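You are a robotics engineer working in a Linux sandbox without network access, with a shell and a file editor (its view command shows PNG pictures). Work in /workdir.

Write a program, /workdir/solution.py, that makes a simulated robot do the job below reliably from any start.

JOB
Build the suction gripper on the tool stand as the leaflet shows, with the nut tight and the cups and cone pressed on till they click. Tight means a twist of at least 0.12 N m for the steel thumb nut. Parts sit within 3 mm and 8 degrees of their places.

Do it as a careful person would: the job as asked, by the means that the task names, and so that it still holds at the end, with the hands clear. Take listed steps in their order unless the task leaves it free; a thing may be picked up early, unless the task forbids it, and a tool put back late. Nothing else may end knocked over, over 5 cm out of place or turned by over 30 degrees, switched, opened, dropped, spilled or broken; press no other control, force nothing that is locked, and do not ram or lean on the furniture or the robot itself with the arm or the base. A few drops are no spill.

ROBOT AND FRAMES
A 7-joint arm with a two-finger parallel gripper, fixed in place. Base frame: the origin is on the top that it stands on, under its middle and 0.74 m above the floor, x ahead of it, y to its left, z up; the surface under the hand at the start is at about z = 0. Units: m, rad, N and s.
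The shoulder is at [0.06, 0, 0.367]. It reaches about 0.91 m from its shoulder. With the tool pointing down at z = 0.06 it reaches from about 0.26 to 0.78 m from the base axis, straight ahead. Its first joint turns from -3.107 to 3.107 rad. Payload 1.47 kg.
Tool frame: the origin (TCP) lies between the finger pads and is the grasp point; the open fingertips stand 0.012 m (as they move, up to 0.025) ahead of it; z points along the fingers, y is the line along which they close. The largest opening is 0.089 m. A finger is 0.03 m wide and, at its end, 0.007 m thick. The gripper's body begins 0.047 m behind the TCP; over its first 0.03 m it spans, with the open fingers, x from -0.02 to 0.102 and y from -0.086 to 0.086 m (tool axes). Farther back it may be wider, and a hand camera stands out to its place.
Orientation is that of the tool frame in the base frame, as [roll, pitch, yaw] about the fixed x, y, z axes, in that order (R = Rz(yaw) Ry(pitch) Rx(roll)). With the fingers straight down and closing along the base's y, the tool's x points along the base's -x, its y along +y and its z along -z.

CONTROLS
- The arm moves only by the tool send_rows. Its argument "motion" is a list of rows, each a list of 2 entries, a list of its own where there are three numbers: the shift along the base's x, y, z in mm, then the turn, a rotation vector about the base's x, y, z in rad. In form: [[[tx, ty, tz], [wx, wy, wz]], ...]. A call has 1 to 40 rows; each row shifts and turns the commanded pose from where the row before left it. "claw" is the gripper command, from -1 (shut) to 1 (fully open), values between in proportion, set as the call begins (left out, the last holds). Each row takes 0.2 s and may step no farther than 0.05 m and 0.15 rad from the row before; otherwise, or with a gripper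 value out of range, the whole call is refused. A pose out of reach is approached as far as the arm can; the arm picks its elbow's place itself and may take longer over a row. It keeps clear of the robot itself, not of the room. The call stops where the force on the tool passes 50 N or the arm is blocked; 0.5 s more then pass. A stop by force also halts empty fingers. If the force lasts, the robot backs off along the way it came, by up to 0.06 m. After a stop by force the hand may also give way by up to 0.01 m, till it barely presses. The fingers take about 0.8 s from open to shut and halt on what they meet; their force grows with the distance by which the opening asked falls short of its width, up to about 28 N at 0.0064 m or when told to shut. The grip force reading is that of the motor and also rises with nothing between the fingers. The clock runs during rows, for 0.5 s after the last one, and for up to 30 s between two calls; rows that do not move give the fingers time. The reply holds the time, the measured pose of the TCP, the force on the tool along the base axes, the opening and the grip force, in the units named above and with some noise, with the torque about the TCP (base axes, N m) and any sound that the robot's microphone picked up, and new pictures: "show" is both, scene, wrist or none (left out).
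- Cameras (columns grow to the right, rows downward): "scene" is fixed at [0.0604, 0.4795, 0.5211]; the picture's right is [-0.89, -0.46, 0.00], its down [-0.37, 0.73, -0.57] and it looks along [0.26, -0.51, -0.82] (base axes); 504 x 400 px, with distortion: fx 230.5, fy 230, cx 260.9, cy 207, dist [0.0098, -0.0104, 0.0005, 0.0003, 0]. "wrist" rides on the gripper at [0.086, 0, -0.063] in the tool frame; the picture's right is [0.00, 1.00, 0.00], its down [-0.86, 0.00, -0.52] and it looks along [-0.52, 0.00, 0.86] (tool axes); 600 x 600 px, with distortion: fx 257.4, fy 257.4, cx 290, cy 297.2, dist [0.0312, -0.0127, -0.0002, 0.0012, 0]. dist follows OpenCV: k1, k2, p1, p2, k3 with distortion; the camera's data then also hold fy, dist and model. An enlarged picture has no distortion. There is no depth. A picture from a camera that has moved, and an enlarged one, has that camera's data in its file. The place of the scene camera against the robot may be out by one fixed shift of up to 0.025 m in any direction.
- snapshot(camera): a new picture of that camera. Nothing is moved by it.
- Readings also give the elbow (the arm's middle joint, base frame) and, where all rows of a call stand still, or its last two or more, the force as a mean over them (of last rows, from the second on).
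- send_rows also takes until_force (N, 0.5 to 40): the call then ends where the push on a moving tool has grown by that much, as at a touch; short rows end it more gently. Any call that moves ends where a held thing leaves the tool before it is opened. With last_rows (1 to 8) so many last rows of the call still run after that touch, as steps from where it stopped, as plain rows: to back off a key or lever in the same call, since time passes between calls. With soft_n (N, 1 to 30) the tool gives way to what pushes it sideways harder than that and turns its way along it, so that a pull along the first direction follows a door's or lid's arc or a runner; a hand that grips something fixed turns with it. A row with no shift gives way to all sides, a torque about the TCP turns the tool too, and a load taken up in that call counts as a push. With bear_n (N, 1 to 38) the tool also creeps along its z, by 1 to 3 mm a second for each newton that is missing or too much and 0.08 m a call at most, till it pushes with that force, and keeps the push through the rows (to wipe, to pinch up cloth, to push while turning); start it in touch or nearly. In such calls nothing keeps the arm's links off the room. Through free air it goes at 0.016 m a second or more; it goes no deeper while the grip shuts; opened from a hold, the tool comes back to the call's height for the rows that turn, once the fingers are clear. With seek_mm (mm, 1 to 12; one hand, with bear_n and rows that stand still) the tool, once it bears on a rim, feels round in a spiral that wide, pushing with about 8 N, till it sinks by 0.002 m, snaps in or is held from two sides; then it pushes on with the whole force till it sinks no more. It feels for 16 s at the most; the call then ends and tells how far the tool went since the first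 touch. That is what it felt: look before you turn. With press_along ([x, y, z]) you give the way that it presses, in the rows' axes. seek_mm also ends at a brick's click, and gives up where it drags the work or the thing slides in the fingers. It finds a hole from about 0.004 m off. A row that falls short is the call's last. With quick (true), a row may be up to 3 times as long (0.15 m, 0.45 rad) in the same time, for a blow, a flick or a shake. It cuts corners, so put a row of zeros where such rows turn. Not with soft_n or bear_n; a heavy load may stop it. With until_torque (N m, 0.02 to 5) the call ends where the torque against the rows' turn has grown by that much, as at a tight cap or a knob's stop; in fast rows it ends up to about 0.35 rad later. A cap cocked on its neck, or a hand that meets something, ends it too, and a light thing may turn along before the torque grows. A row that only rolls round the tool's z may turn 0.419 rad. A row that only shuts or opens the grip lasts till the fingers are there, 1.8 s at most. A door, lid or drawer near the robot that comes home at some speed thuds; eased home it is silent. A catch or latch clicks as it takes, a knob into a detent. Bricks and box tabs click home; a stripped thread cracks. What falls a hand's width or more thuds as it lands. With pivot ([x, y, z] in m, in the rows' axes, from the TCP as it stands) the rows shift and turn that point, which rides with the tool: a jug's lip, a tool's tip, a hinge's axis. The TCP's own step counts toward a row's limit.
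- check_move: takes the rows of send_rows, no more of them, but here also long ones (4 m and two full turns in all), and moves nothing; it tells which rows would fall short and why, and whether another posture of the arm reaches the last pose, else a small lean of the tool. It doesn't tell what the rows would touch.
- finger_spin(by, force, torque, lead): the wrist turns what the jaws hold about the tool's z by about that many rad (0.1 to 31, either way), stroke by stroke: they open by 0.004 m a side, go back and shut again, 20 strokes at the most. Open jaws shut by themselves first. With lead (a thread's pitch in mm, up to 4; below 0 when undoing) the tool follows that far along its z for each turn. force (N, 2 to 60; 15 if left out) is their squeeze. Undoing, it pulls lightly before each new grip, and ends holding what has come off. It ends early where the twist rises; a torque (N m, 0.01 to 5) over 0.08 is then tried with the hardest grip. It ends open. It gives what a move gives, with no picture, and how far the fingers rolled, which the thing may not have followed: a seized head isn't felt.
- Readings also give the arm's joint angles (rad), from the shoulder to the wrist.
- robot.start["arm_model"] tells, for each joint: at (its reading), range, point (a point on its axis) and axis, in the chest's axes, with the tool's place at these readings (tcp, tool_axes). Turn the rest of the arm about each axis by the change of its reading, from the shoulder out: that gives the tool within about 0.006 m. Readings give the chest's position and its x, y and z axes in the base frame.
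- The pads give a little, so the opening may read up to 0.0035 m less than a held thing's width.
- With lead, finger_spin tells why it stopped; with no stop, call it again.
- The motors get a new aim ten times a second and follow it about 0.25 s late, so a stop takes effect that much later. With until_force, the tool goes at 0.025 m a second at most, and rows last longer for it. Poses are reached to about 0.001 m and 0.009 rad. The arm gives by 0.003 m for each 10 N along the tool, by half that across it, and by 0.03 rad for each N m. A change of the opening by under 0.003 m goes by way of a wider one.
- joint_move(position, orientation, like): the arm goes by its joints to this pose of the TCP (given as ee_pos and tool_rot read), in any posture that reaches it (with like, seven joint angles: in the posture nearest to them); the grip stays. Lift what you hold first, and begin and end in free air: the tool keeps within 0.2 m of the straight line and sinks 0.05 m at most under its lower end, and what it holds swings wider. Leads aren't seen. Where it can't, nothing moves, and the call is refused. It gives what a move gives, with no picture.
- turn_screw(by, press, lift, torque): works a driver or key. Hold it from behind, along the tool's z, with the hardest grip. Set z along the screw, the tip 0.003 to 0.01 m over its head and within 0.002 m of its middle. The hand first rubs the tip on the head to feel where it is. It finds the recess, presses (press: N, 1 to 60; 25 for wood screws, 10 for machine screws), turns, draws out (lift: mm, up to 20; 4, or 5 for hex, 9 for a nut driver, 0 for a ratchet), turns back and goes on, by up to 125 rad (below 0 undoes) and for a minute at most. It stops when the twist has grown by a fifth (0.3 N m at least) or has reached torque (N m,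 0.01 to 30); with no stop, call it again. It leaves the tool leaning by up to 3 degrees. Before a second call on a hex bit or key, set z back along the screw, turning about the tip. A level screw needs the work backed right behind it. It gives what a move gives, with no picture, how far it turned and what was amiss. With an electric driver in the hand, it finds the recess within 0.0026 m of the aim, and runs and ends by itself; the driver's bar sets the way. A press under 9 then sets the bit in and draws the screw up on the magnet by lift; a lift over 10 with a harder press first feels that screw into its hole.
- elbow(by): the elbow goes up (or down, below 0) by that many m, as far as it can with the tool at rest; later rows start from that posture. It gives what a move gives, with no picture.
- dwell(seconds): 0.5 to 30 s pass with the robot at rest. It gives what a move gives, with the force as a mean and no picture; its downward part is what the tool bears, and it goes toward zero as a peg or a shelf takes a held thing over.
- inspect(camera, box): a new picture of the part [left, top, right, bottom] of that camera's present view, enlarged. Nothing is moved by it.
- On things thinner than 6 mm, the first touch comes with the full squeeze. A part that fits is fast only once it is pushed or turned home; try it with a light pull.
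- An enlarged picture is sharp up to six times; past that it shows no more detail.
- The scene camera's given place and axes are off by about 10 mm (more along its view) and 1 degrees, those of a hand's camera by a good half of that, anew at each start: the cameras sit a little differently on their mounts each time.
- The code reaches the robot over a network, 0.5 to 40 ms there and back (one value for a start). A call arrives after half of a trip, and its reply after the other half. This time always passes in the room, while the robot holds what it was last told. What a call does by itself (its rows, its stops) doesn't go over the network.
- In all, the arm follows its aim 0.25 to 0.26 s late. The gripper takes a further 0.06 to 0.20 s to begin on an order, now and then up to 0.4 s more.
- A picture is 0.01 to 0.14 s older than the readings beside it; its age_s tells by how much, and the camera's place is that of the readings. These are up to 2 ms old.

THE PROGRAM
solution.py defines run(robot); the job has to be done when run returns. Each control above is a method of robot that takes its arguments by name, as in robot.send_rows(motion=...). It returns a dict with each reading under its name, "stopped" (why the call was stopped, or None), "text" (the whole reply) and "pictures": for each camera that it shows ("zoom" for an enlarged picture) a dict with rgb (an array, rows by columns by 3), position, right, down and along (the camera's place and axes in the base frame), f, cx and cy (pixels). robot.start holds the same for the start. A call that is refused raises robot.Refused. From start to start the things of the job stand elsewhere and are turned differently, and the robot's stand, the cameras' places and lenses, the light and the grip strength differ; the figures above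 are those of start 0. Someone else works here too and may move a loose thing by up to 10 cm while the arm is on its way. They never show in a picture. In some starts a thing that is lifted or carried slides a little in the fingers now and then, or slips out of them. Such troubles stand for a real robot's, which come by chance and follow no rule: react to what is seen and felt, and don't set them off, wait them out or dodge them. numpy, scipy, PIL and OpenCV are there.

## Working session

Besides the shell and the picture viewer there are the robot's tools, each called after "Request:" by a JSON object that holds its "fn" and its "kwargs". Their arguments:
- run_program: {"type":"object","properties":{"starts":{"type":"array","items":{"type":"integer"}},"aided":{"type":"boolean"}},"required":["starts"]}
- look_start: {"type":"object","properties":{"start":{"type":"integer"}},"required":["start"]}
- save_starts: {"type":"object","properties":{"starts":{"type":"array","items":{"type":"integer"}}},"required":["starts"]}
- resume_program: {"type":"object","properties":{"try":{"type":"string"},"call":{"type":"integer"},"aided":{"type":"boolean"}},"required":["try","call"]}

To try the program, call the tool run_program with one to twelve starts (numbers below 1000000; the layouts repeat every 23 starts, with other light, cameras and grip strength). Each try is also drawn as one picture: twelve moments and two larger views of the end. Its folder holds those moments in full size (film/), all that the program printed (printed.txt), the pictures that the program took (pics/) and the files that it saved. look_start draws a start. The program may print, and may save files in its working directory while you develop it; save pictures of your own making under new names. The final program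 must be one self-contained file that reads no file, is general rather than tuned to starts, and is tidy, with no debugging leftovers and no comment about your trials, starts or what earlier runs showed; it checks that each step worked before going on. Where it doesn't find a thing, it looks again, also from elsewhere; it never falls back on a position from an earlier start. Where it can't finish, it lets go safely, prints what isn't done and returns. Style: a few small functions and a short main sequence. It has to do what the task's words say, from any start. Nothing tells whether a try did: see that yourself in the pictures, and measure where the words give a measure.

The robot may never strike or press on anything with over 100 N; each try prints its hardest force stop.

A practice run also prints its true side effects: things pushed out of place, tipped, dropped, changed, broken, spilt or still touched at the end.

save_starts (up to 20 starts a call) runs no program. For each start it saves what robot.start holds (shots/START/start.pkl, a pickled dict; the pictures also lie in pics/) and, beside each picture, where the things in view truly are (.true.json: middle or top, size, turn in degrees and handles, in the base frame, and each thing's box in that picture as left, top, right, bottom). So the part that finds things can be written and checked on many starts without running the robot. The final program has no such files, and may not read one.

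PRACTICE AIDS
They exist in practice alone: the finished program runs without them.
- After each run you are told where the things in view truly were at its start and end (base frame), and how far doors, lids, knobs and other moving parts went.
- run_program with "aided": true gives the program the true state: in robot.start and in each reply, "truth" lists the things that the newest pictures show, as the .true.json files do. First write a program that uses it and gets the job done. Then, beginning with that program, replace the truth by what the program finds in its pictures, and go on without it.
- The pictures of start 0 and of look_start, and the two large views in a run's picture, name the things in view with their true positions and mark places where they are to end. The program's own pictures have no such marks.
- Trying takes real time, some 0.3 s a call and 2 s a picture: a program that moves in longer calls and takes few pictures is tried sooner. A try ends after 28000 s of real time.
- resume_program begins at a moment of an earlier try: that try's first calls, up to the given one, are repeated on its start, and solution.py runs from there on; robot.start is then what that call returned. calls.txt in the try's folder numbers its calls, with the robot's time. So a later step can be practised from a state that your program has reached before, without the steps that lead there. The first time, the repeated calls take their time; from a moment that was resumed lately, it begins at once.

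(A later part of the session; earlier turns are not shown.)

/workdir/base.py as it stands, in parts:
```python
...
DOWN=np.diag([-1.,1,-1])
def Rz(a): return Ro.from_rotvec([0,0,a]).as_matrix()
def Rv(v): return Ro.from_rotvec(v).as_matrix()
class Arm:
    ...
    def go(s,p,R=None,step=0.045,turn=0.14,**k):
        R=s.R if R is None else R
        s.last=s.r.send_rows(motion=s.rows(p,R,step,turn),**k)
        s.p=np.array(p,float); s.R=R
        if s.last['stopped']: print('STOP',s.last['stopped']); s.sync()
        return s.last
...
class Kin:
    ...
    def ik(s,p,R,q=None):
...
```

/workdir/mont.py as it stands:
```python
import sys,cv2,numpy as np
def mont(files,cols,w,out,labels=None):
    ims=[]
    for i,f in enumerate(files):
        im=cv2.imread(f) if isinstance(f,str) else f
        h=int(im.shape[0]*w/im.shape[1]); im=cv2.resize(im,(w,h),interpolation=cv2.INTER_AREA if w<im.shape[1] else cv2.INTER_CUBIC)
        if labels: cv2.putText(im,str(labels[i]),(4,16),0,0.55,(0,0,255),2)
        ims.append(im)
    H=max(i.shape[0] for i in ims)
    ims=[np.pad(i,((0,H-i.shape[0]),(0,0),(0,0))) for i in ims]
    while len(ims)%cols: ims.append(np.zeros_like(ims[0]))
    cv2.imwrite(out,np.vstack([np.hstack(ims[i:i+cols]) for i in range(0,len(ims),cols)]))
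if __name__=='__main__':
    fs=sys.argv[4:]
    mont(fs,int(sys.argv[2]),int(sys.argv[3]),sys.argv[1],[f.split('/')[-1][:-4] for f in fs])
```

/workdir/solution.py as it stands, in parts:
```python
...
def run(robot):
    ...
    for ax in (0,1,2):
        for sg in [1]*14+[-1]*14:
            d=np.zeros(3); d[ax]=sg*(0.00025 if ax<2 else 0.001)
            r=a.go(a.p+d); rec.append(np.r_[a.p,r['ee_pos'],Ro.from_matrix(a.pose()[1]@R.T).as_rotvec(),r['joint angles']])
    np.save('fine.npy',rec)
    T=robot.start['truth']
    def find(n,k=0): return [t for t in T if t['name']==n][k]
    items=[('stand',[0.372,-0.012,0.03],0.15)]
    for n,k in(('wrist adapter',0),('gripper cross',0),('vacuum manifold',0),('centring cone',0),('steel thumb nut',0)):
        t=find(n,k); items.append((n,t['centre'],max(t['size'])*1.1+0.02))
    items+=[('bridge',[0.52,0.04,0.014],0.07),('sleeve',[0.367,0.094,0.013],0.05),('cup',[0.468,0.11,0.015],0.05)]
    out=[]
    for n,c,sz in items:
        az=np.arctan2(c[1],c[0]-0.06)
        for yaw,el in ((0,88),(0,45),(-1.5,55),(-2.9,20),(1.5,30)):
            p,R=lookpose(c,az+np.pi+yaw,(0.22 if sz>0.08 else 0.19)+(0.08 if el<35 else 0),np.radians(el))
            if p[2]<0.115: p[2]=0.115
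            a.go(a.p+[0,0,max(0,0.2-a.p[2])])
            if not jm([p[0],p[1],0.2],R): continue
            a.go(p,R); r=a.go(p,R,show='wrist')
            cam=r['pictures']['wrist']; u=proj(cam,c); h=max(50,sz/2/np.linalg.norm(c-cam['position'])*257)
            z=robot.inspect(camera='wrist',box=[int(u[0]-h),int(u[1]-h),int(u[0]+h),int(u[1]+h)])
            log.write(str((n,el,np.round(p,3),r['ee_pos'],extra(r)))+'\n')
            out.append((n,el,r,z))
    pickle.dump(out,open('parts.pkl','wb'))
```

View /workdir/view/a.png

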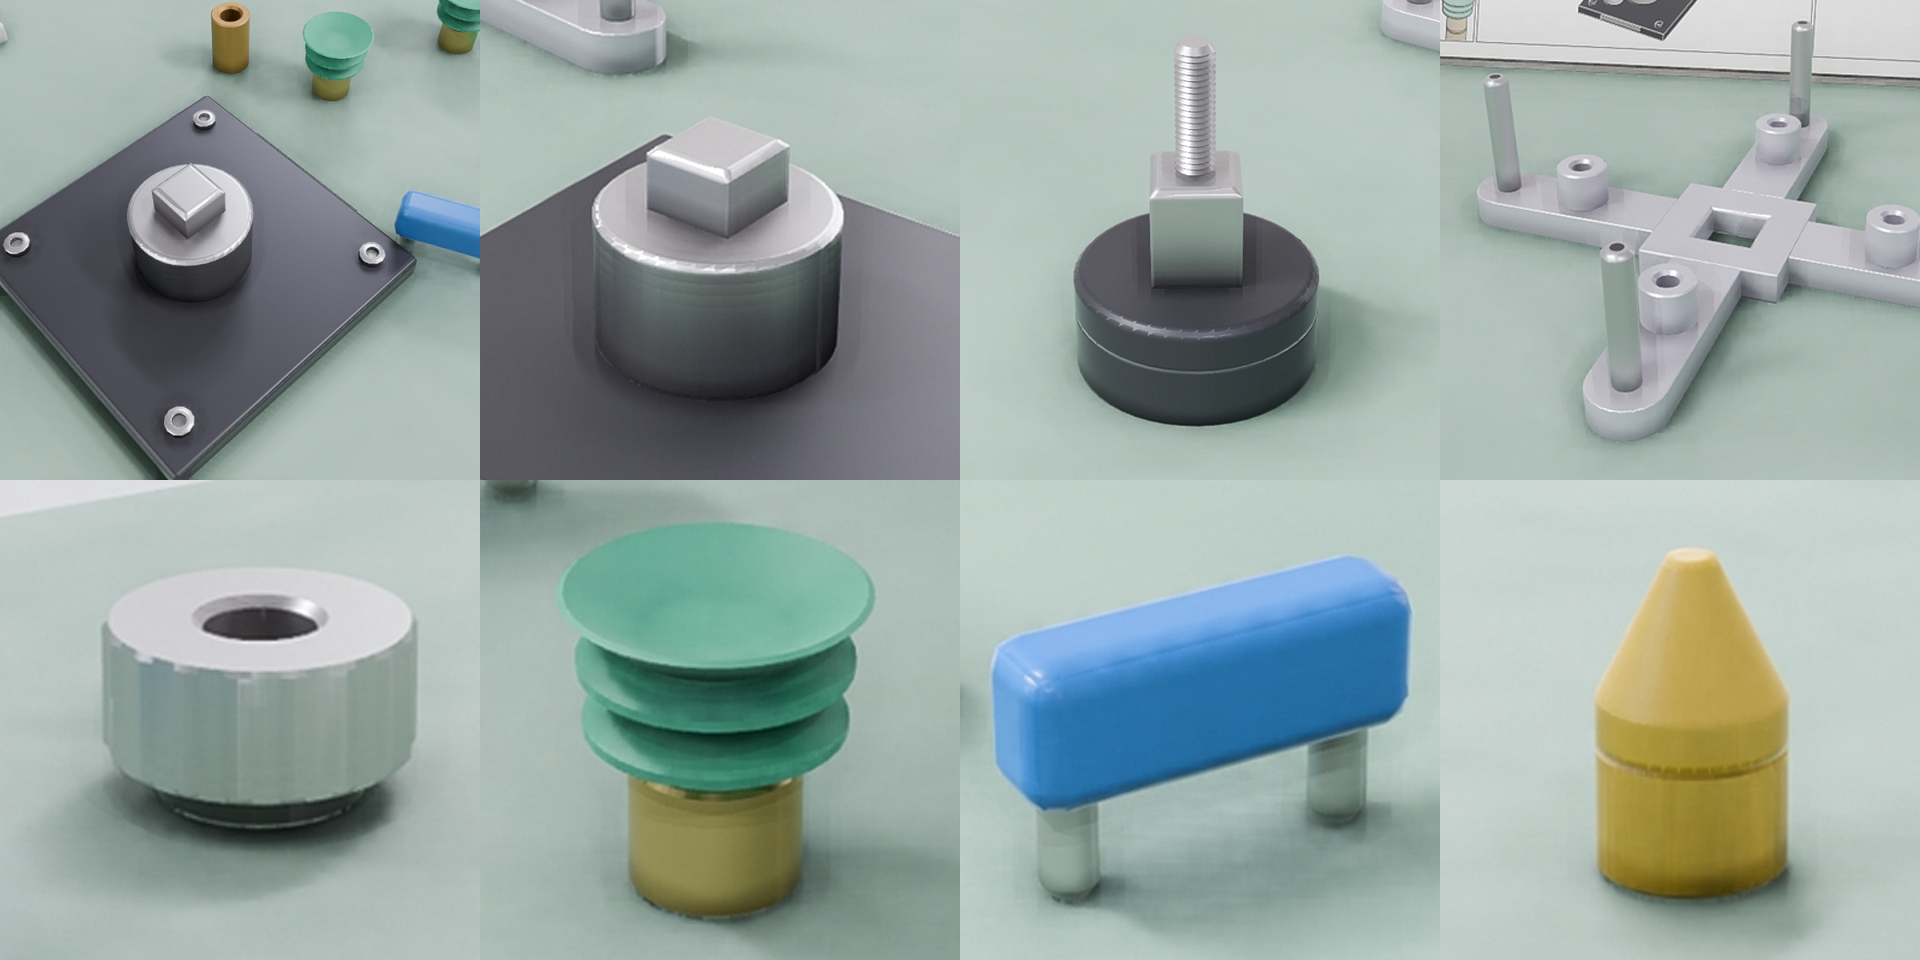

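```bash
cd /workdir; cat > vis0.py <<'E'
import numpy as np, cv2
from scipy.spatial import ConvexHull
from scipy.spatial.transform import Rotation as Ro
def rot(v): return cv2.Rodrigues(np.asarray(v,float))[0]
def pose(p=(0,0,0),R=np.eye(3)):
    T=np.eye(4); T[:3,:3]=R; T[:3,3]=p; return T
def twist(x): return pose(x[:3],rot(x[3:]))
def apply(T,P): return np.asarray(P)@T[:3,:3].T+T[:3,3]
inv=np.linalg.inv
def lathe(*profile,x=0,y=0,n=40):
    a=np.arange(n)*2*np.pi/n
    return np.vstack([np.c_[x+r*np.cos(a),y+r*np.sin(a),np.full(n,z)] for r,z in profile])/1000
def block(*profile,x=0,y=0):
    return np.array([[x+i*a,y+j*b,z] for a,b,z in profile for i,j in((1,1),(-1,1),(-1,-1),(1,-1))])/1000
def four(P): return [P@rot([0,0,k*np.pi/2]) for k in range(4)]
class Shape:
    def __init__(s,solids,rims=(),light=False):
        s.solids=solids; s.rims=list(rims); s.V=np.vstack(solids+s.rims)
        if light: return
        s.first=np.cumsum([0]+[len(p) for p in solids+s.rims])
        s.faces=[np.unique(ConvexHull(p).equations.round(6),axis=0) for p in solids]
    def hidden(s,P,eye,own):
        out=np.zeros(len(P),bool)
        for k,F in enumerate(s.faces):
            a=P@F[:,:3].T+F[:,3]+np.where(own<len(s.solids),-0.0001,0.0002)[:,None]; b=F[:,:3]@eye+F[:,3]
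            t=a/(a-b+1e-12)
            hit=np.where(a>b,t,0).max(1).clip(0)<np.where(a<b,t,1).min(1)
            out|=hit&(own!=k)
        return out
    def edges(s,Tco):
        """Tco: object in camera"""
        C=apply(Tco,s.V); uv=(C[:,:2]/C[:,2:]*1000).astype(np.float32); eye=inv(Tco)[:3,3]
        I,J,Tt,own=[],[],[],[]
        for k in range(len(s.first)-1):
            idx=np.arange(s.first[k],s.first[k+1])
            if k<len(s.solids): idx=idx[cv2.convexHull(uv[idx],returnPoints=False).ravel()]
            elif eye[2]<s.V[idx[0],2]: continue
            nxt=np.roll(idx,-1); L=np.linalg.norm(s.V[nxt]-s.V[idx],axis=1); cum=np.r_[0,np.cumsum(L)]
            at=np.arange(0.0004,cum[-1],0.001); seg=np.searchsorted(cum,at)-1
            I+=[idx[seg]];J+=[nxt[seg]];Tt+=[(at-cum[seg])/L[seg]];own+=[np.full(len(at),k)]
        I,J,Tt,own=map(np.concatenate,(I,J,Tt,own))
        ok=~s.hidden(s.V[I]+(s.V[J]-s.V[I])*Tt[:,None],eye,own)
        return I[ok],J[ok],Tt[ok],own[ok]
class View:
    def __init__(s,p):
        s.rgb=p['rgb']; s.f=p['f']; s.c=np.array([p['cx'],p['cy']])-0.5
        s.T0=pose(p['position'],Ro.from_matrix(np.c_[p['right'],p['down'],p['along']]).as_matrix())
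        s.lab=cv2.GaussianBlur(cv2.cvtColor(s.rgb.astype(np.float32)/255,cv2.COLOR_RGB2Lab),(0,0),0.8)*np.float32([1,2,2])
    def px(s,C): return C[...,:2]/C[...,2:]*s.f+s.c
    def search(s,uv,n,reach):
        k=np.arange(-int(reach*2.5)-2,int(reach*2.5)+3)
        t=n[:,::-1]*[1,-1]; prof=0
        for o in(-1.5,0,1.5):
            g=(uv[:,None]+n[:,None]*k[None,:,None]+o*t[:,None]).astype(np.float32)
            prof=prof+cv2.remap(s.lab,g[...,0],g[...,1],cv2.INTER_LINEAR,borderMode=cv2.BORDER_REPLICATE)/3
        G=np.linalg.norm(prof[:,2:]-prof[:,:-2],axis=2); k=k[2:-2]
        a,b,c=G[:,:-2],G[:,1:-1],G[:,2:]
        sc=np.where((b>=a)&(b>c),b/(b+10),0)*np.exp(-0.5*(k/reach)**2)
        j=sc.argmax(1); i=np.arange(len(j)); a,b,c=a[i,j],b[i,j],c[i,j]
        return k[j]+np.clip(0.5*(a-c)/(a-2*b+c-1e-9),-.5,.5), b*b/(b*b+36)*(sc[i,j]>0)
E
cat > geo.py <<'E'
from vis0 import *
import pickle,sys
from mont import mont
D=dict(
stand=dict(hx=60,hy=60,t=10,sx=48,sy=48,sr=5,sz=12.5,sh=2.4,cr=20,cz=35,p=8,pz=44,ch=1.3),
adapter=dict(r=25,h=20,b=1.2,s=9,sz=41,ch=1.5,ur=4,uz=71),
cross=dict(t=8,w=10,L=80,px=80,hub=18,hole=10.5,bx=52,br=7.5,bz=21,bh=4.4,bi=3.3,pr=4,pz=50,pi=2),
manifold=dict(r=28,h=13,hole=10.5,hx=21,hr=4.4),
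cone=dict(r=8,h=14,tr=2,tz=27),
nut=dict(r=12,h=14,z=3,cr=9,hr=5.2),
bridge=dict(l=21,w=6,z=12,h=27,b=1.5,px=15.5,pr=3),
sleeve=dict(r=8,h=26,hr=5.5),
cup=dict(r=8,h=13,r1=12,z1=17,r2=12.5,z2=22,r3=13.5,z3=29))
def rbox(l,w,z0,z1,b):
    d=[(1,0,0),(0,1,0),(0,0,1),(1,1,0),(1,0,1),(0,1,1),(1,1,1)]; d=np.array(d)/np.linalg.norm(d,axis=1)[:,None]
    P=np.array([l,w,(z1-z0)/2])-b+b*d
    return (np.vstack([P*[i,j,k] for i in(1,-1) for j in(1,-1) for k in(1,-1)])+[0,0,(z0+z1)/2])/1000
def build(n,d,light=False):
    class O: pass
    o=O(); o.__dict__.update(d)
    if n=='stand': S=[rbox(o.hx,o.hy,0,o.t,1.2),lathe((o.cr,o.t),(o.cr,o.cz-1),(o.cr-1,o.cz)),block((o.p,o.p,o.cz),(o.p,o.p,o.pz-o.ch),(o.p-o.ch,o.p-o.ch,o.pz))]+[lathe((o.sr,o.t),(o.sr,o.sz-.5),(o.sr-.5,o.sz),x=i*o.sx,y=j*o.sy) for i in(1,-1) for j in(1,-1)]; R=[lathe((o.sh,o.sz),x=i*o.sx,y=j*o.sy) for i in(1,-1) for j in(1,-1)]
    if n=='adapter': S=[lathe((o.r,0),(o.r,o.h-o.b),(o.r-o.b,o.h)),block((o.s,o.s,o.h),(o.s,o.s,o.sz-o.ch),(o.s-o.ch,o.s-o.ch,o.sz)),lathe((o.ur,o.sz),(o.ur,o.uz-1.5),(o.ur-1.5,o.uz))];R=[]
    if n=='cross':
        arm=np.vstack([lathe((o.w,0),(o.w,o.t),x=i*o.L) for i in(1,-1)])
        S=four(arm)[:2]+[block((o.hub,o.hub,0),(o.hub,o.hub,o.t))]+four(lathe((o.br,o.t),(o.br,o.bz),x=o.bx))+four(lathe((o.pr,o.t),(o.pr,o.pz-1.5),(o.pr-1.5,o.pz),x=o.px))
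        R=[block((o.hole,o.hole,o.t))]+four(lathe((o.bh,o.bz),x=o.bx))+four(lathe((o.pi,o.pz),x=o.px))
    if n=='manifold': S=[lathe((o.r,0),(o.r,o.h))];R=[block((o.hole,o.hole,o.h)),lathe((o.r,o.h))]+four(lathe((o.hr,o.h),x=o.hx))
    if n=='cone': S=[lathe((o.r,0),(o.r,o.h),(o.tr,o.tz))];R=[]
    if n=='nut': S=[lathe((o.r,o.z),(o.r,o.h)),lathe((o.cr,0),(o.cr,o.z))];R=[lathe((o.hr,o.h)),lathe((o.r,o.h))]
    if n=='bridge': S=[rbox(o.l,o.w,o.z,o.h,o.b)]+[lathe((o.pr-1,0),(o.pr,1),(o.pr,o.z),x=i*o.px) for i in(1,-1)];R=[]
    if n=='sleeve': S=[lathe((o.r,0),(o.r,o.h))];R=[lathe((o.hr,o.h)),lathe((o.r,o.h))]
    if n=='cup': S=[lathe((o.r,0),(o.r,o.h)),lathe((o.r,o.h),(o.r1,o.z1-.5),(o.r1,o.z1+.5),(8,o.z1+2.5)),lathe((8,o.z2-2.5),(o.r2,o.z2-.5),(o.r2,o.z2+.5),(8,o.z2+2.5)),lathe((8,o.z2+2.5),(o.r3,o.z3-1),(o.r3,o.z3))];R=[]
    return Shape(S,R,light)
def bundle(views,poses,mount,sched,freeze=(),zfree=()):
  names=list(poses)
  for reach,dims in sched:
    keys=[(n,k) for n in names for k in D[n] if dims and (n,k) not in freeze]
    N=6+4*len(names)+len(keys); H=np.eye(N)*1e-3; g=np.zeros(N); stats={}
    for n in names:
      S=build(n,D[n]); dV={k:(build(n,{**D[n],k:D[n][k]+0.01},True).V-S.V)*100 for m,k in keys if m==n}
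      for v in views[n]:
        Tco=inv(v.T0@mount)@poses[n]; I,J,t,own=S.edges(Tco); pt=lambda V:V[I]+(V[J]-V[I])*t[:,None]
        P=pt(S.V); C=apply(Tco,P); uv=v.px(C); tan=v.px(apply(Tco,S.V[J]))-v.px(apply(Tco,S.V[I])); nr=tan[:,::-1]*[1,-1]/(np.linalg.norm(tan,axis=1)[:,None]+1e-9)
        sc=v.f/C[:,2].mean()/1000
        e,w=v.search(uv,nr,max(1.2,reach*sc)); w=w*((uv>3)&(uv<596)).all(1)*np.where(P[:,2]<0.0015,0.2,1); e=e/sc; w=w/(1+(e/(reach*0.6))**2)
        Jm=np.zeros((len(P),N)); f=lambda C2:((v.px(C2)-uv)*nr).sum(1)/sc*100
        for i in range(6): Jm[:,i]=f(apply(inv(twist(np.eye(6)[i]*(1e-5 if i<3 else 1e-4))),C))
        for j,i in enumerate((0,1,5,2)):
            if i!=2 or n in zfree: Jm[:,6+4*names.index(n)+j]=f(apply(Tco@twist(np.eye(6)[i]*(1e-5 if i<3 else 1e-4)),P))
        for k in dV: Jm[:,6+4*len(names)+keys.index((n,k))]=f(apply(Tco,P+pt(dV[k])/100))
        H+=Jm.T@(Jm*w[:,None]); g+=Jm.T@(w*e); stats.setdefault(n,[]).append(round(float(np.median(abs(e))),2)); v.uv=uv
    x=np.linalg.solve(H+np.eye(N)*0.5,g)
    mount=mount@twist(x[:6]*[1e-3,1e-3,1e-3,1e-2,1e-2,1e-2])
    for i,n in enumerate(names): y=x[6+4*i:10+4*i]; poses[n]=poses[n]@twist([y[0]*1e-3,y[1]*1e-3,y[3]*1e-3,0,0,y[2]*1e-2])
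    for i,(n,k) in enumerate(keys): D[n][k]+=x[6+4*len(names)+i]
  print(stats); print('mount',np.round(mount[:3,3]*1000,2),np.round(cv2.Rodrigues(mount[:3,:3])[0].ravel()*1000,1))
  return mount
def draw(vs,out,cols=6,w=320):
    ims=[]
    for v in vs:
        lo=v.uv.min(0);hi=v.uv.max(0); c=(lo+hi)/2; h=(hi-lo).max()/2*1.15; k=w/2/h
        im=cv2.warpAffine(v.rgb[...,::-1].copy(),np.array([[k,0,w/2-c[0]*k],[0,k,w/2-c[1]*k]]),(w,w),flags=cv2.INTER_CUBIC)
        for u in (v.uv-c)*k+w/2: cv2.circle(im,tuple(np.round(u*16).astype(int)),10,(255,0,255),-1,cv2.LINE_AA,4)
        ims.append(im[::-1,::-1].copy())
    mont(ims,cols,w,out)
if __name__=='__main__':
    o=pickle.load(open('runs/007_start3/parts.pkl','rb'))
    views={}
    for n,el,r,z in o: views.setdefault(n.split()[-1],[]).append(View(z['pictures']['zoom']))
    P=dict(adapter=(.573,-.138,162),manifold=(.675,-.093,-79),cone=(.635,-.29,0),nut=(.567,.011,0),sleeve=(.367,.094,0),bridge=(.52,.04,30))
    mk=lambda x,y,a:pose([x,y,0],rot([0,0,np.radians(a)]))
    poses={n:mk(*p) for n,p in P.items()}
    mount=bundle(views,poses,np.eye(4),[(r,0) for r in(6,6,6,5,4,4,3,3,2,2,1,1,.5,.5)])
    poses.update(cup=mk(.468,.11,0),cross=mk(.408,-.214,36))
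    # stand from clicked screws
    v=views['stand'][1]; T=v.T0@mount
    pts=[]
    for u in np.array([(204,118),(16,243),(179,420),(372,253),(207,97),(415,260)]):
        d=T[:3,:3]@np.r_[(599-u*600/480-v.c)/v.f,1]; pts.append(T[:3,3]+d*(0.012-T[2,3])/d[2])
    pts=np.array(pts); c=pts[:4].mean(0); print(pts,c,np.linalg.norm(pts[:4]-np.roll(pts[:4],1,0),axis=1),np.linalg.norm(pts-c,axis=1))
    e=pts[1]-pts[0]; poses['stand']=mk(c[0],c[1],np.degrees(np.arctan2(e[1],e[0])))
    pickle.dump((poses,mount),open('geo0.pkl','wb'))
    bundle(views,poses,mount,[(1,0)])
    draw([v for n in views for v in (views[n][1],views[n][-1])],'view/a.png')
E
time python3 geo.py
```

```text
{'adapter': [0.15, 0.13, 0.15, 0.18, 0.2], 'manifold': [0.14, 0.17, 0.12, 0.04], 'cone': [0.09, 0.1, 0.14, 0.15], 'nut': [0.32, 0.21, 0.33, 0.18, 0.2], 'sleeve': [0.19, 0.14, 0.18], 'bridge': [0.18, 0.5, 0.22, 0.43, 0.48]}
mount [-3.86 -4.24 -7.07] [ 7.2  5.5 -1.1]
[[ 0.35886959  0.04965628  0.012     ]
 [ 0.29784455 -0.01172148  0.012     ]
 [ 0.35933172 -0.07242064  0.012     ]
 [ 0.42013448 -0.01141621  0.012     ]
 [ 0.35933145  0.06124395  0.012     ]
 [ 0.43446064 -0.01373157  0.012     ]] [ 0.35904509 -0.01147551  0.012     ] [0.0865057  0.0865522  0.08640058 0.08613081] [0.06113204 0.06120103 0.0609458  0.06108943 0.07272003 0.07544929]
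{'adapter': [0.14, 0.15, 0.16, 0.21, 0.25], 'manifold': [0.13, 0.16, 0.11, 0.04], 'cone': [0.09, 0.1, 0.15, 0.15], 'nut': [0.4, 0.3, 0.37, 0.2, 0.27], 'sleeve': [0.19, 0.19, 0.2], 'bridge': [0.19, 0.53, 0.53, 0.43, 0.6], 'cup': [0.64, 0.57, 0.6, 0.32], 'cross': [0.72, 0.63, 0.71, 0.81], 'stand': [0.54, 0.31, 0.47]}
mount [-3.86 -4.06 -7.45] [ 8.   5.4 -0.4]
real	0m2.741s
user	0m2.906s
sys	0m0.288s
```

View /workdir/view/a.png

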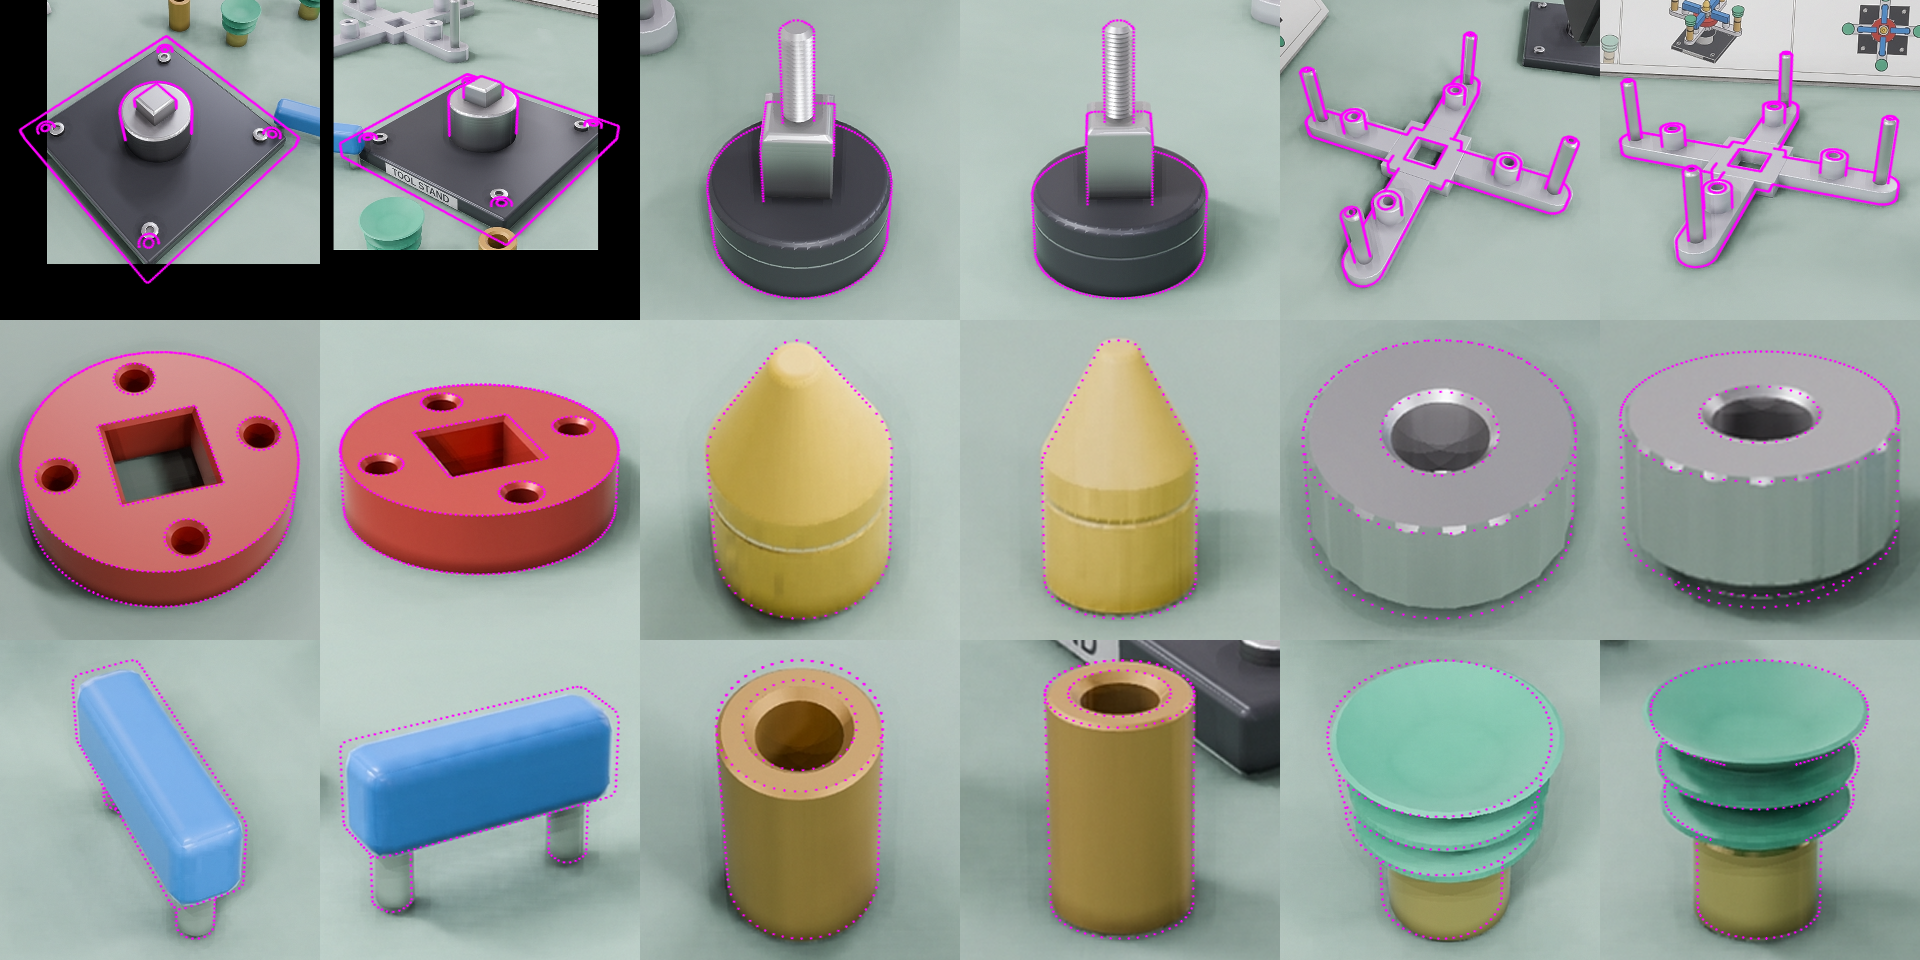

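```bash
cd /workdir; cat > geo2.py <<'E'
from geo import *
o=pickle.load(open('runs/007_start3/parts.pkl','rb'))
views={}
for n,el,r,z in o: views.setdefault(n.split()[-1],[]).append(View(z['pictures']['zoom']))
poses,mount=pickle.load(open('geo0.pkl','rb'))
D['stand'].update(hx=55,hy=55,sx=43,sy=43,sr=4.5); D['adapter'].update(sz=42,r=25,s=9); D['bridge'].update(b=2.2,h=26,w=6); D['sleeve'].update(h=25); D['nut'].update(z=4); D['cross'].update(hub=19,bz=20); D['cone'].update(h=14,tz=26.5)
mount=bundle(views,poses,mount,[(r,0) for r in(2,2,1,1,.5,.5)]+[(r,1) for r in(.8,.8,.6,.6,.5,.5,.4,.4,.3,.3,.3,.3)],freeze=[('cup','h')])
for n in D: print(n,{k:round(float(v),2) for k,v in D[n].items()},np.round(poses[n][:2,3],4))
pickle.dump((poses,mount,D),open('geo1.pkl','wb'))
draw([views['stand'][1],views['stand'][2],views['adapter'][1],views['adapter'][3],views['cross'][2],views['bridge'][4],views['cup'][3],views['nut'][3]],'view/a.png',4,480)
X=np.array([np.r_[(T:=inv(pose(r['ee_pos'],Ro.from_euler('xyz',r['tool_rot']).as_matrix()))@View(p).T0)[:3,3],Ro.from_matrix(T[:3,:3]).as_rotvec()] for n,el,r,z in o for p in (r['pictures']['wrist'],z['pictures']['zoom'])])
print(X.mean(0),X.std(0)*1000, (X[::2]-X[1::2]).std(0)*1000)
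E
python3 geo2.py
```

```text
{'adapter': [0.17, 0.06, 0.07, 0.16, 0.09], 'manifold': [0.08, 0.16, 0.05, 0.05], 'cone': [0.13, 0.18, 0.07, 0.09], 'nut': [0.15, 0.08, 0.03, 0.03, 0.04], 'sleeve': [0.1, 0.1, 0.17], 'bridge': [0.06, 0.08, 0.08, 0.12, 0.05], 'cup': [0.15, 0.09, 0.05, 0.08], 'cross': [0.07, 0.13, 0.16, 0.11], 'stand': [0.06, 0.09, 0.05]}
mount [-3.17 -4.15 -5.34] [7.6 3.1 0.8]
stand {'hx': 54.53, 'hy': 54.66, 't': 9.25, 'sx': 42.83, 'sy': 42.85, 'sr': 4.38, 'sz': 12.81, 'sh': 2.02, 'cr': 19.84, 'cz': 33.81, 'p': 7.92, 'pz': 44.32, 'ch': 0.64} [ 0.3591 -0.0115]
adapter {'r': 24.74, 'h': 21.61, 'b': 1.05, 's': 8.98, 'sz': 43.92, 'ch': 1.52, 'ur': 3.88, 'uz': 71.11} [ 0.5734 -0.1368]
cross {'t': 9.6, 'w': 10.96, 'L': 78.46, 'px': 78.62, 'hub': 20.22, 'hole': 9.18, 'bx': 50.75, 'br': 7.94, 'bz': 22.1, 'bh': 3.11, 'bi': 3.3, 'pr': 3.91, 'pz': 49.68, 'pi': 1.65} [ 0.4089 -0.2131]
manifold {'r': 27.89, 'h': 12.87, 'hole': 10.23, 'hx': 20.92, 'hr': 4.15} [ 0.6755 -0.0917]
cone {'r': 7.91, 'h': 14.79, 'tr': 1.92, 'tz': 26.9} [ 0.635  -0.2888]
nut {'r': 11.49, 'h': 14.04, 'z': 3.6, 'cr': 7.55, 'hr': 5.14} [0.5673 0.0121]
bridge {'l': 20.72, 'w': 5.91, 'z': 11.1, 'h': 26.51, 'b': 3.24, 'px': 14.94, 'pr': 2.94} [0.5199 0.041 ]
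sleeve {'r': 7.91, 'h': 25.08, 'hr': 4.09} [0.3676 0.0951]
cup {'r': 7.79, 'h': 13.0, 'r1': 11.92, 'z1': 16.43, 'r2': 12.43, 'z2': 22.44, 'r3': 13.67, 'z3': 29.29} [0.4683 0.1109]
[ 8.61790114e-02 -2.02279311e-04 -6.34850552e-02 -4.25751610e-01
 -4.25952495e-01  1.52803384e+00] [0.483606   0.44955094 0.31271176 1.06590078 1.00248833 0.72052523] [0.         0.         0.         0.01174247 0.01522258 0.0092769 ]
```

View /workdir/view/a.png

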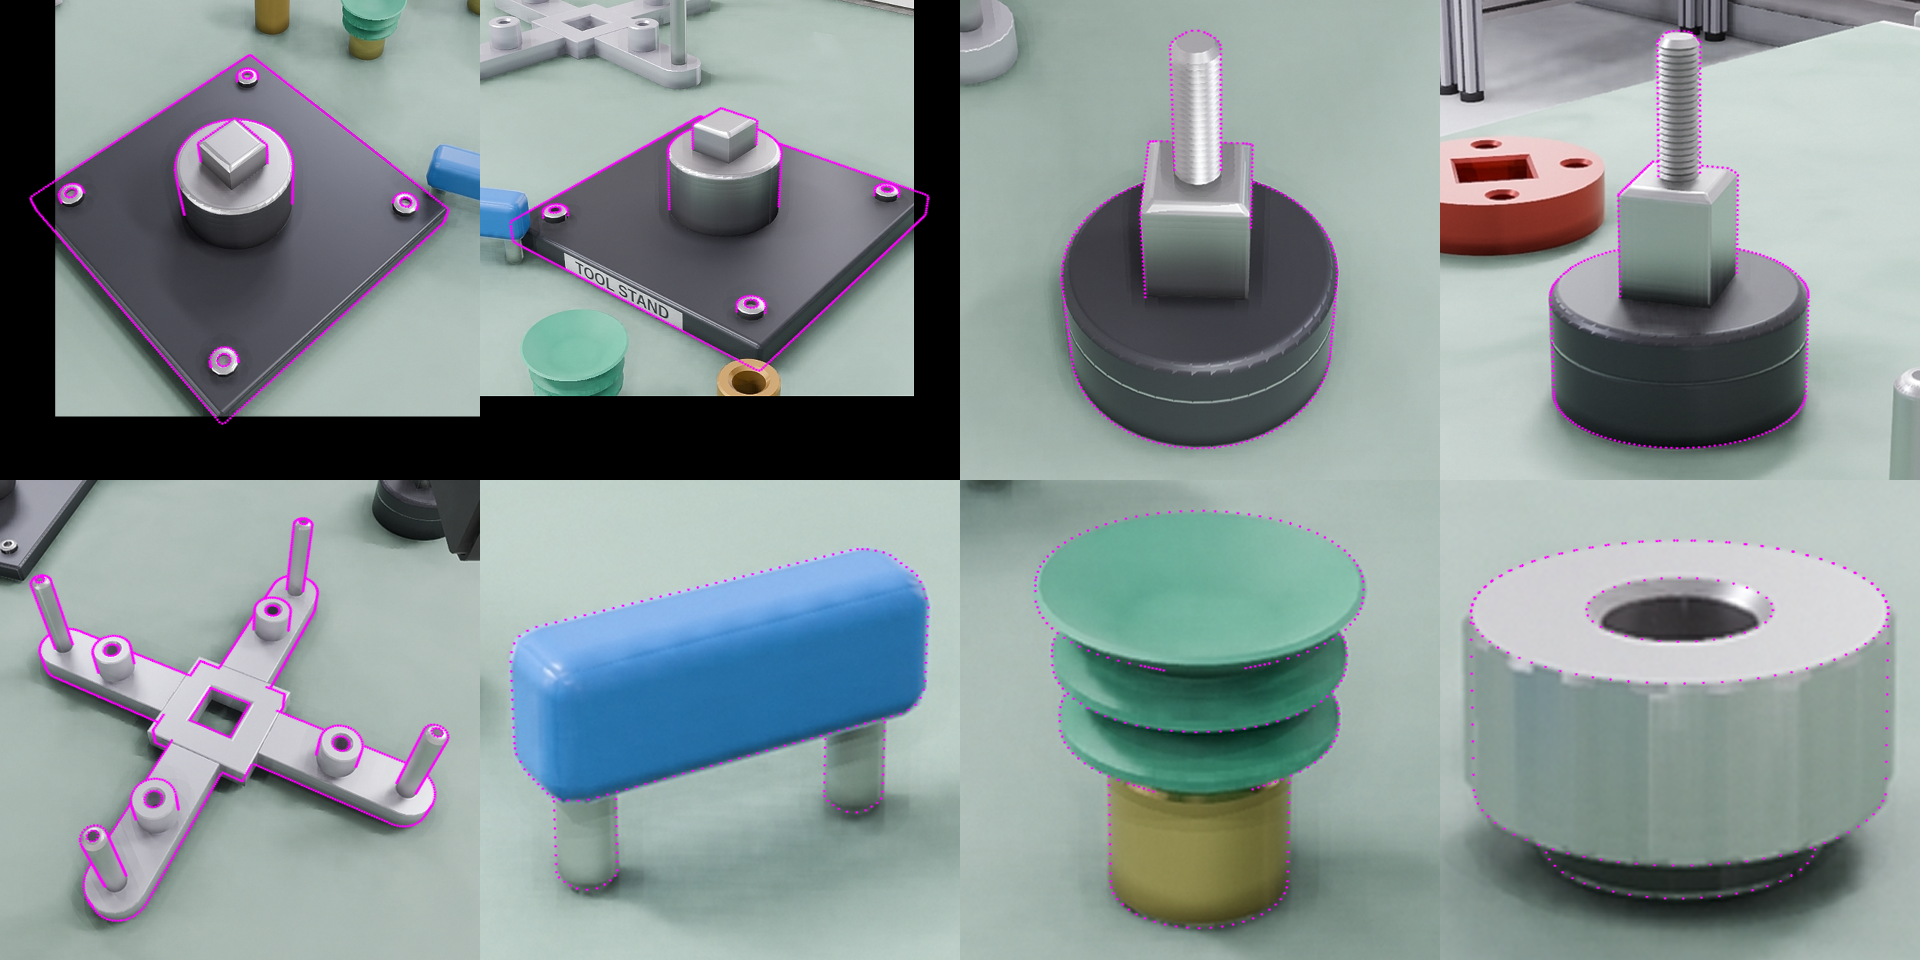

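```bash
cd /workdir; cat > geo3.py <<'E'
from geo import *
from scipy.optimize import least_squares
np.set_printoptions(linewidth=200,suppress=True,precision=2)
for f in ('runs/007_start3/parts.pkl','runs/005_start3/parts.pkl'):
  o=pickle.load(open(f,'rb'))
  Tt=[pose(r['ee_pos'],Ro.from_euler('xyz',r['tool_rot']).as_matrix()) for n,el,r,z in o]; Tc=[View(z['pictures']['zoom']).T0 for n,el,r,z in o]
  A=np.vstack([np.c_[t[:3,:3],np.eye(3)] for t in Tt]); b=np.concatenate([c[:3,3]-t[:3,3] for t,c in zip(Tt,Tc)])
  x=np.linalg.lstsq(A,b)[0]; print(x*1000,(A@x-b).reshape(-1,3).std(0)*1000)
  R0=(inv(Tt[0])@Tc[0])[:3,:3]
  s=least_squares(lambda x:np.concatenate([cv2.Rodrigues((rot(x[:3])@t[:3,:3]@R0@rot(x[3:]))@c[:3,:3].T)[0].ravel()*1000 for t,c in zip(Tt,Tc)]),np.ones(6)*1e-3); print(s.x*1000,s.fun.reshape(-1,3).std(0))
o=pickle.load(open('runs/007_start3/parts.pkl','rb'))
views={}
for n,el,r,z in o: views.setdefault(n.split()[-1],[]).append(View(z['pictures']['zoom']))
poses,mount,D1=pickle.load(open('geo1.pkl','rb')); D.update(D1)
D['manifold']['h']=13;D['nut']['h']=14;D['adapter']['uz']=71;D['cross']['pz']=50;D['cone']['tz']=27;D['stand']['cz']=34;D['sleeve']['h']=25
mount=bundle(views,poses,mount,[(r,1) for r in(.5,.5,.4,.4,.3,.3,.3,.3,.3,.3)],freeze=[('cup','h'),('manifold','h'),('nut','h'),('adapter','uz'),('cross','pz'),('cone','tz'),('stand','cz'),('sleeve','h')],zfree=list(D))
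for n in D: print(n,{k:round(float(v),2) for k,v in D[n].items()},np.round(poses[n][:3,3]*1000,1))
E
python3 geo3.py
```

```text
[ 86.15  -0.04 -63.29   0.4    0.54   0.2 ] [0.2  0.14 0.21]
[1.07 0.24 0.26 1.71 0.81 1.24] [0.46 0.69 0.58]
[ 86.14   0.18 -63.07   0.3    0.38   0.37] [0.21 0.19 0.14]
[ 0.73  0.99  0.3   0.13 -1.05 -0.11] [0.56 0.71 0.58]
{'adapter': [0.16, 0.05, 0.08, 0.18, 0.07], 'manifold': [0.06, 0.18, 0.04, 0.06], 'cone': [0.11, 0.17, 0.06, 0.1], 'nut': [0.14, 0.07, 0.02, 0.03, 0.04], 'sleeve': [0.08, 0.11, 0.16], 'bridge': [0.07, 0.07, 0.06, 0.13, 0.05], 'cup': [0.18, 0.09, 0.05, 0.04], 'cross': [0.08, 0.12, 0.16, 0.12], 'stand': [0.05, 0.09, 0.06]}
mount [-3.1  -4.16 -5.85] [7.4 2.8 0.9]
stand {'hx': 54.51, 'hy': 54.75, 't': 9.38, 'sx': 42.92, 'sy': 42.93, 'sr': 4.39, 'sz': 12.91, 'sh': 2.03, 'cr': 19.87, 'cz': 34.0, 'p': 7.93, 'pz': 44.42, 'ch': 0.58} [359.  -11.5  -0.1]
adapter {'r': 24.81, 'h': 21.42, 'b': 1.12, 's': 8.99, 'sz': 43.79, 'ch': 1.57, 'ur': 3.89, 'uz': 71.0} [ 573.4 -136.8    0.3]
cross {'t': 9.77, 'w': 10.97, 'L': 78.61, 'px': 78.77, 'hub': 21.99, 'hole': 9.16, 'bx': 50.85, 'br': 7.95, 'bz': 22.28, 'bh': 3.12, 'bi': 3.3, 'pr': 3.92, 'pz': 50.0, 'pi': 1.64} [ 408.8 -213.1   -0.1]
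manifold {'r': 27.94, 'h': 13.0, 'hole': 10.25, 'hx': 20.96, 'hr': 4.16} [675.5 -91.8  -0. ]
cone {'r': 7.93, 'h': 14.54, 'tr': 1.69, 'tz': 27.0} [ 635.  -288.9    0.3]
nut {'r': 11.51, 'h': 14.0, 'z': 3.55, 'cr': 7.56, 'hr': 5.15} [567.3  12.1   0.1]
bridge {'l': 20.77, 'w': 5.92, 'z': 11.05, 'h': 26.49, 'b': 3.24, 'px': 14.96, 'pr': 2.95} [519.9  41.    0.1]
sleeve {'r': 7.93, 'h': 25.0, 'hr': 4.05} [367.6  95.1   0.2]
cup {'r': 7.85, 'h': 13.0, 'r1': 11.94, 'z1': 16.04, 'r2': 12.46, 'z2': 22.07, 'r3': 13.71, 'z3': 28.94} [468.3 110.9   0.4]
```

```bash
cd /workdir; cat > t1.py <<'E'
from vis0 import *
import pickle
from mont import mont
def ortho(p,z=0,res=0.005,lim=1.0):
    g=np.arange(-lim,lim,res); X,Y=np.meshgrid(g,-g)
    C=(np.dstack([X,Y,X*0+z])-p['position'])@np.c_[p['right'],p['down'],p['along']]
    uv=(C[...,:2]/np.maximum(C[...,2:],1e-3)*p['f']+[p['cx'],p['cy']]).astype(np.float32)
    return cv2.remap(p['rgb'],uv[...,0],uv[...,1],cv2.INTER_LINEAR)
ims=[]
for s in range(40):
    d=pickle.load(open(f'shots/{s}/start.pkl','rb'))
    T=__import__('json').load(open(f'shots/{s}/pics/000_scene.true.json'))['things']
    out=[]
    for c in('wrist','scene'):
        o=ortho(d['pictures'][c])
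        m=np.zeros(o.shape[:2],np.uint8); cv2.fillConvexPoly(m,cv2.convexHull(np.int32([[(t['centre'][0]+1)/.005,(1-t['centre'][1])/.005] for t in T])),1)
        px=o[(m>0)&(o.sum(2)>0)]; md=np.median(px,0); out+=[md,np.round(np.log(md[[0,2]]/md[1]),2)]
    if s%2==0: print(s,*out)
    if s<12: ims.append(o[:,100:,::-1].copy())
mont(ims,6,300,'view/a.png',list(range(12)))
E
python3 t1.py
```

```text
0 [119. 136. 131.] [-0.13 -0.04] [125. 142. 142.] [-0.13  0.  ]
2 [129. 142. 135.] [-0.1  -0.05] [127. 144. 138.] [-0.13 -0.04]
4 [140. 159. 160.] [-0.13  0.01] [122. 140. 141.] [-0.14  0.01]
6 [126. 135. 127.] [-0.07 -0.06] [144. 156. 148.] [-0.08 -0.05]
8 [135. 153. 146.] [-0.13 -0.05] [110. 127. 123.] [-0.14 -0.03]
10 [129. 136. 124.] [-0.05 -0.09] [132. 140. 120.] [-0.06 -0.15]
12 [149. 162. 156.] [-0.08 -0.04] [137. 146. 139.] [-0.06 -0.05]
14 [150. 159. 152.] [-0.06 -0.05] [145. 162. 158.] [-0.11 -0.03]
16 [138. 152. 143.] [-0.1  -0.06] [133. 140. 128.] [-0.05 -0.09]
18 [132. 154. 146.] [-0.15 -0.05] [129. 141. 129.] [-0.09 -0.09]
20 [135. 151. 147.] [-0.11 -0.03] [132. 148. 141.] [-0.11 -0.05]
22 [157. 173. 168.] [-0.1  -0.03] [123. 139. 132.] [-0.12 -0.05]
24 [128. 136. 129.] [-0.06 -0.05] [146. 159. 155.] [-0.09 -0.03]
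26 [148. 157. 147.] [-0.06 -0.07] [142. 150. 140.] [-0.05 -0.07]
28 [136. 149. 140.] [-0.09 -0.06] [121. 145. 145.] [-0.18  0.  ]
30 [140. 152. 145.] [-0.08 -0.05] [146. 159. 148.] [-0.09 -0.07]
32 [127. 144. 141.] [-0.13 -0.02] [132. 149. 144.] [-0.12 -0.03]
34 [142. 158. 151.] [-0.11 -0.05] [144. 157. 148.] [-0.09 -0.06]
36 [129. 136. 121.] [-0.05 -0.12] [130. 141. 129.] [-0.08 -0.09]
38 [122. 140. 135.] [-0.14 -0.04] [123. 136. 127.] [-0.1  -0.07]
```

View /workdir/view/a.png

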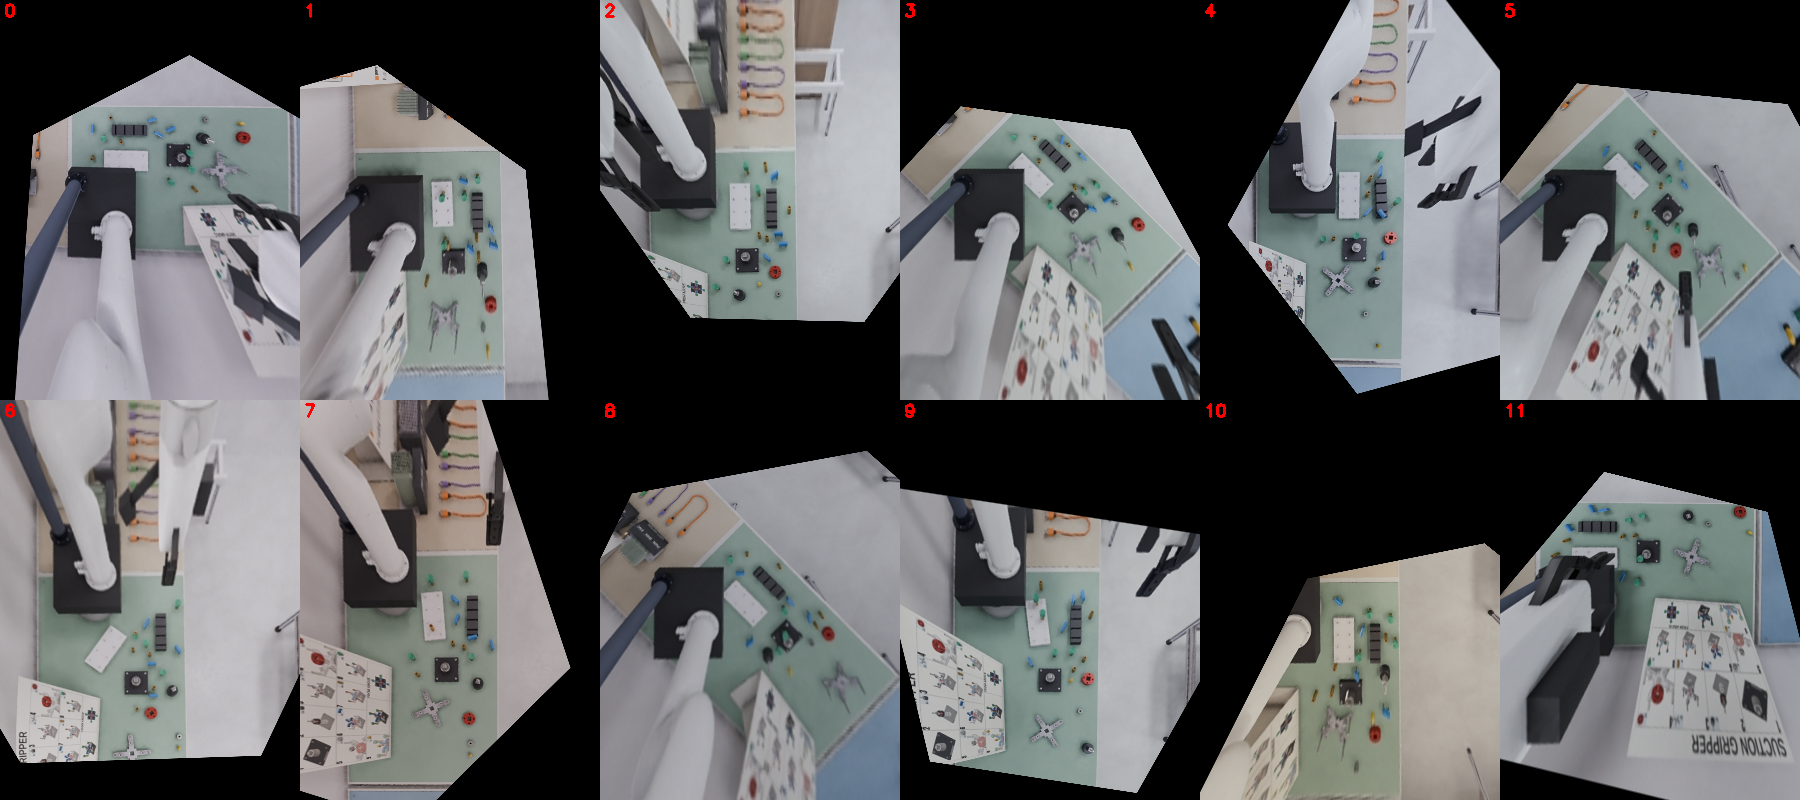

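```bash
cd /workdir; cat base.py > solution.py; cat >> solution.py <<'E'
def run(robot):
    a=Arm(robot); K=Kin(robot.start); out=[]
    def jm(p,R):
        q=K.ik(p,R); a.jm(p,R,like=list(q)); a.p=np.array(p,float);a.R=R
    def high(az,r=0.42,z=0.45,tilt=0.3):
        R=Rz(az)@Rv([0,-tilt,0])@Rz(np.pi)@DOWN; jm([0.06+r*np.cos(az),r*np.sin(az),z],R); return a.go(a.p,show='wrist')
    P=np.array([t['centre'] for t in robot.start['truth']]); az=np.arctan2(P[:,1],P[:,0]-0.06)
    a0=np.arctan2(a.p[1],a.p[0]-0.06)
    a.go(a.p+[0,0,0.45-a.p[2]])
    r=high(a0,0.36,0.6,0.35); out.append(r)
    for t in np.linspace(az.min()+0.2,az.max()-0.2,3):
        r=high(t); out.append(r)
        for b in([40,40,340,340],[260,40,560,340],[150,150,450,450]): out.append(robot.inspect(camera='wrist',box=b))
    pickle.dump([robot.start]+out,open('survey.pkl','wb'))
E
```

```text
(no output)
```

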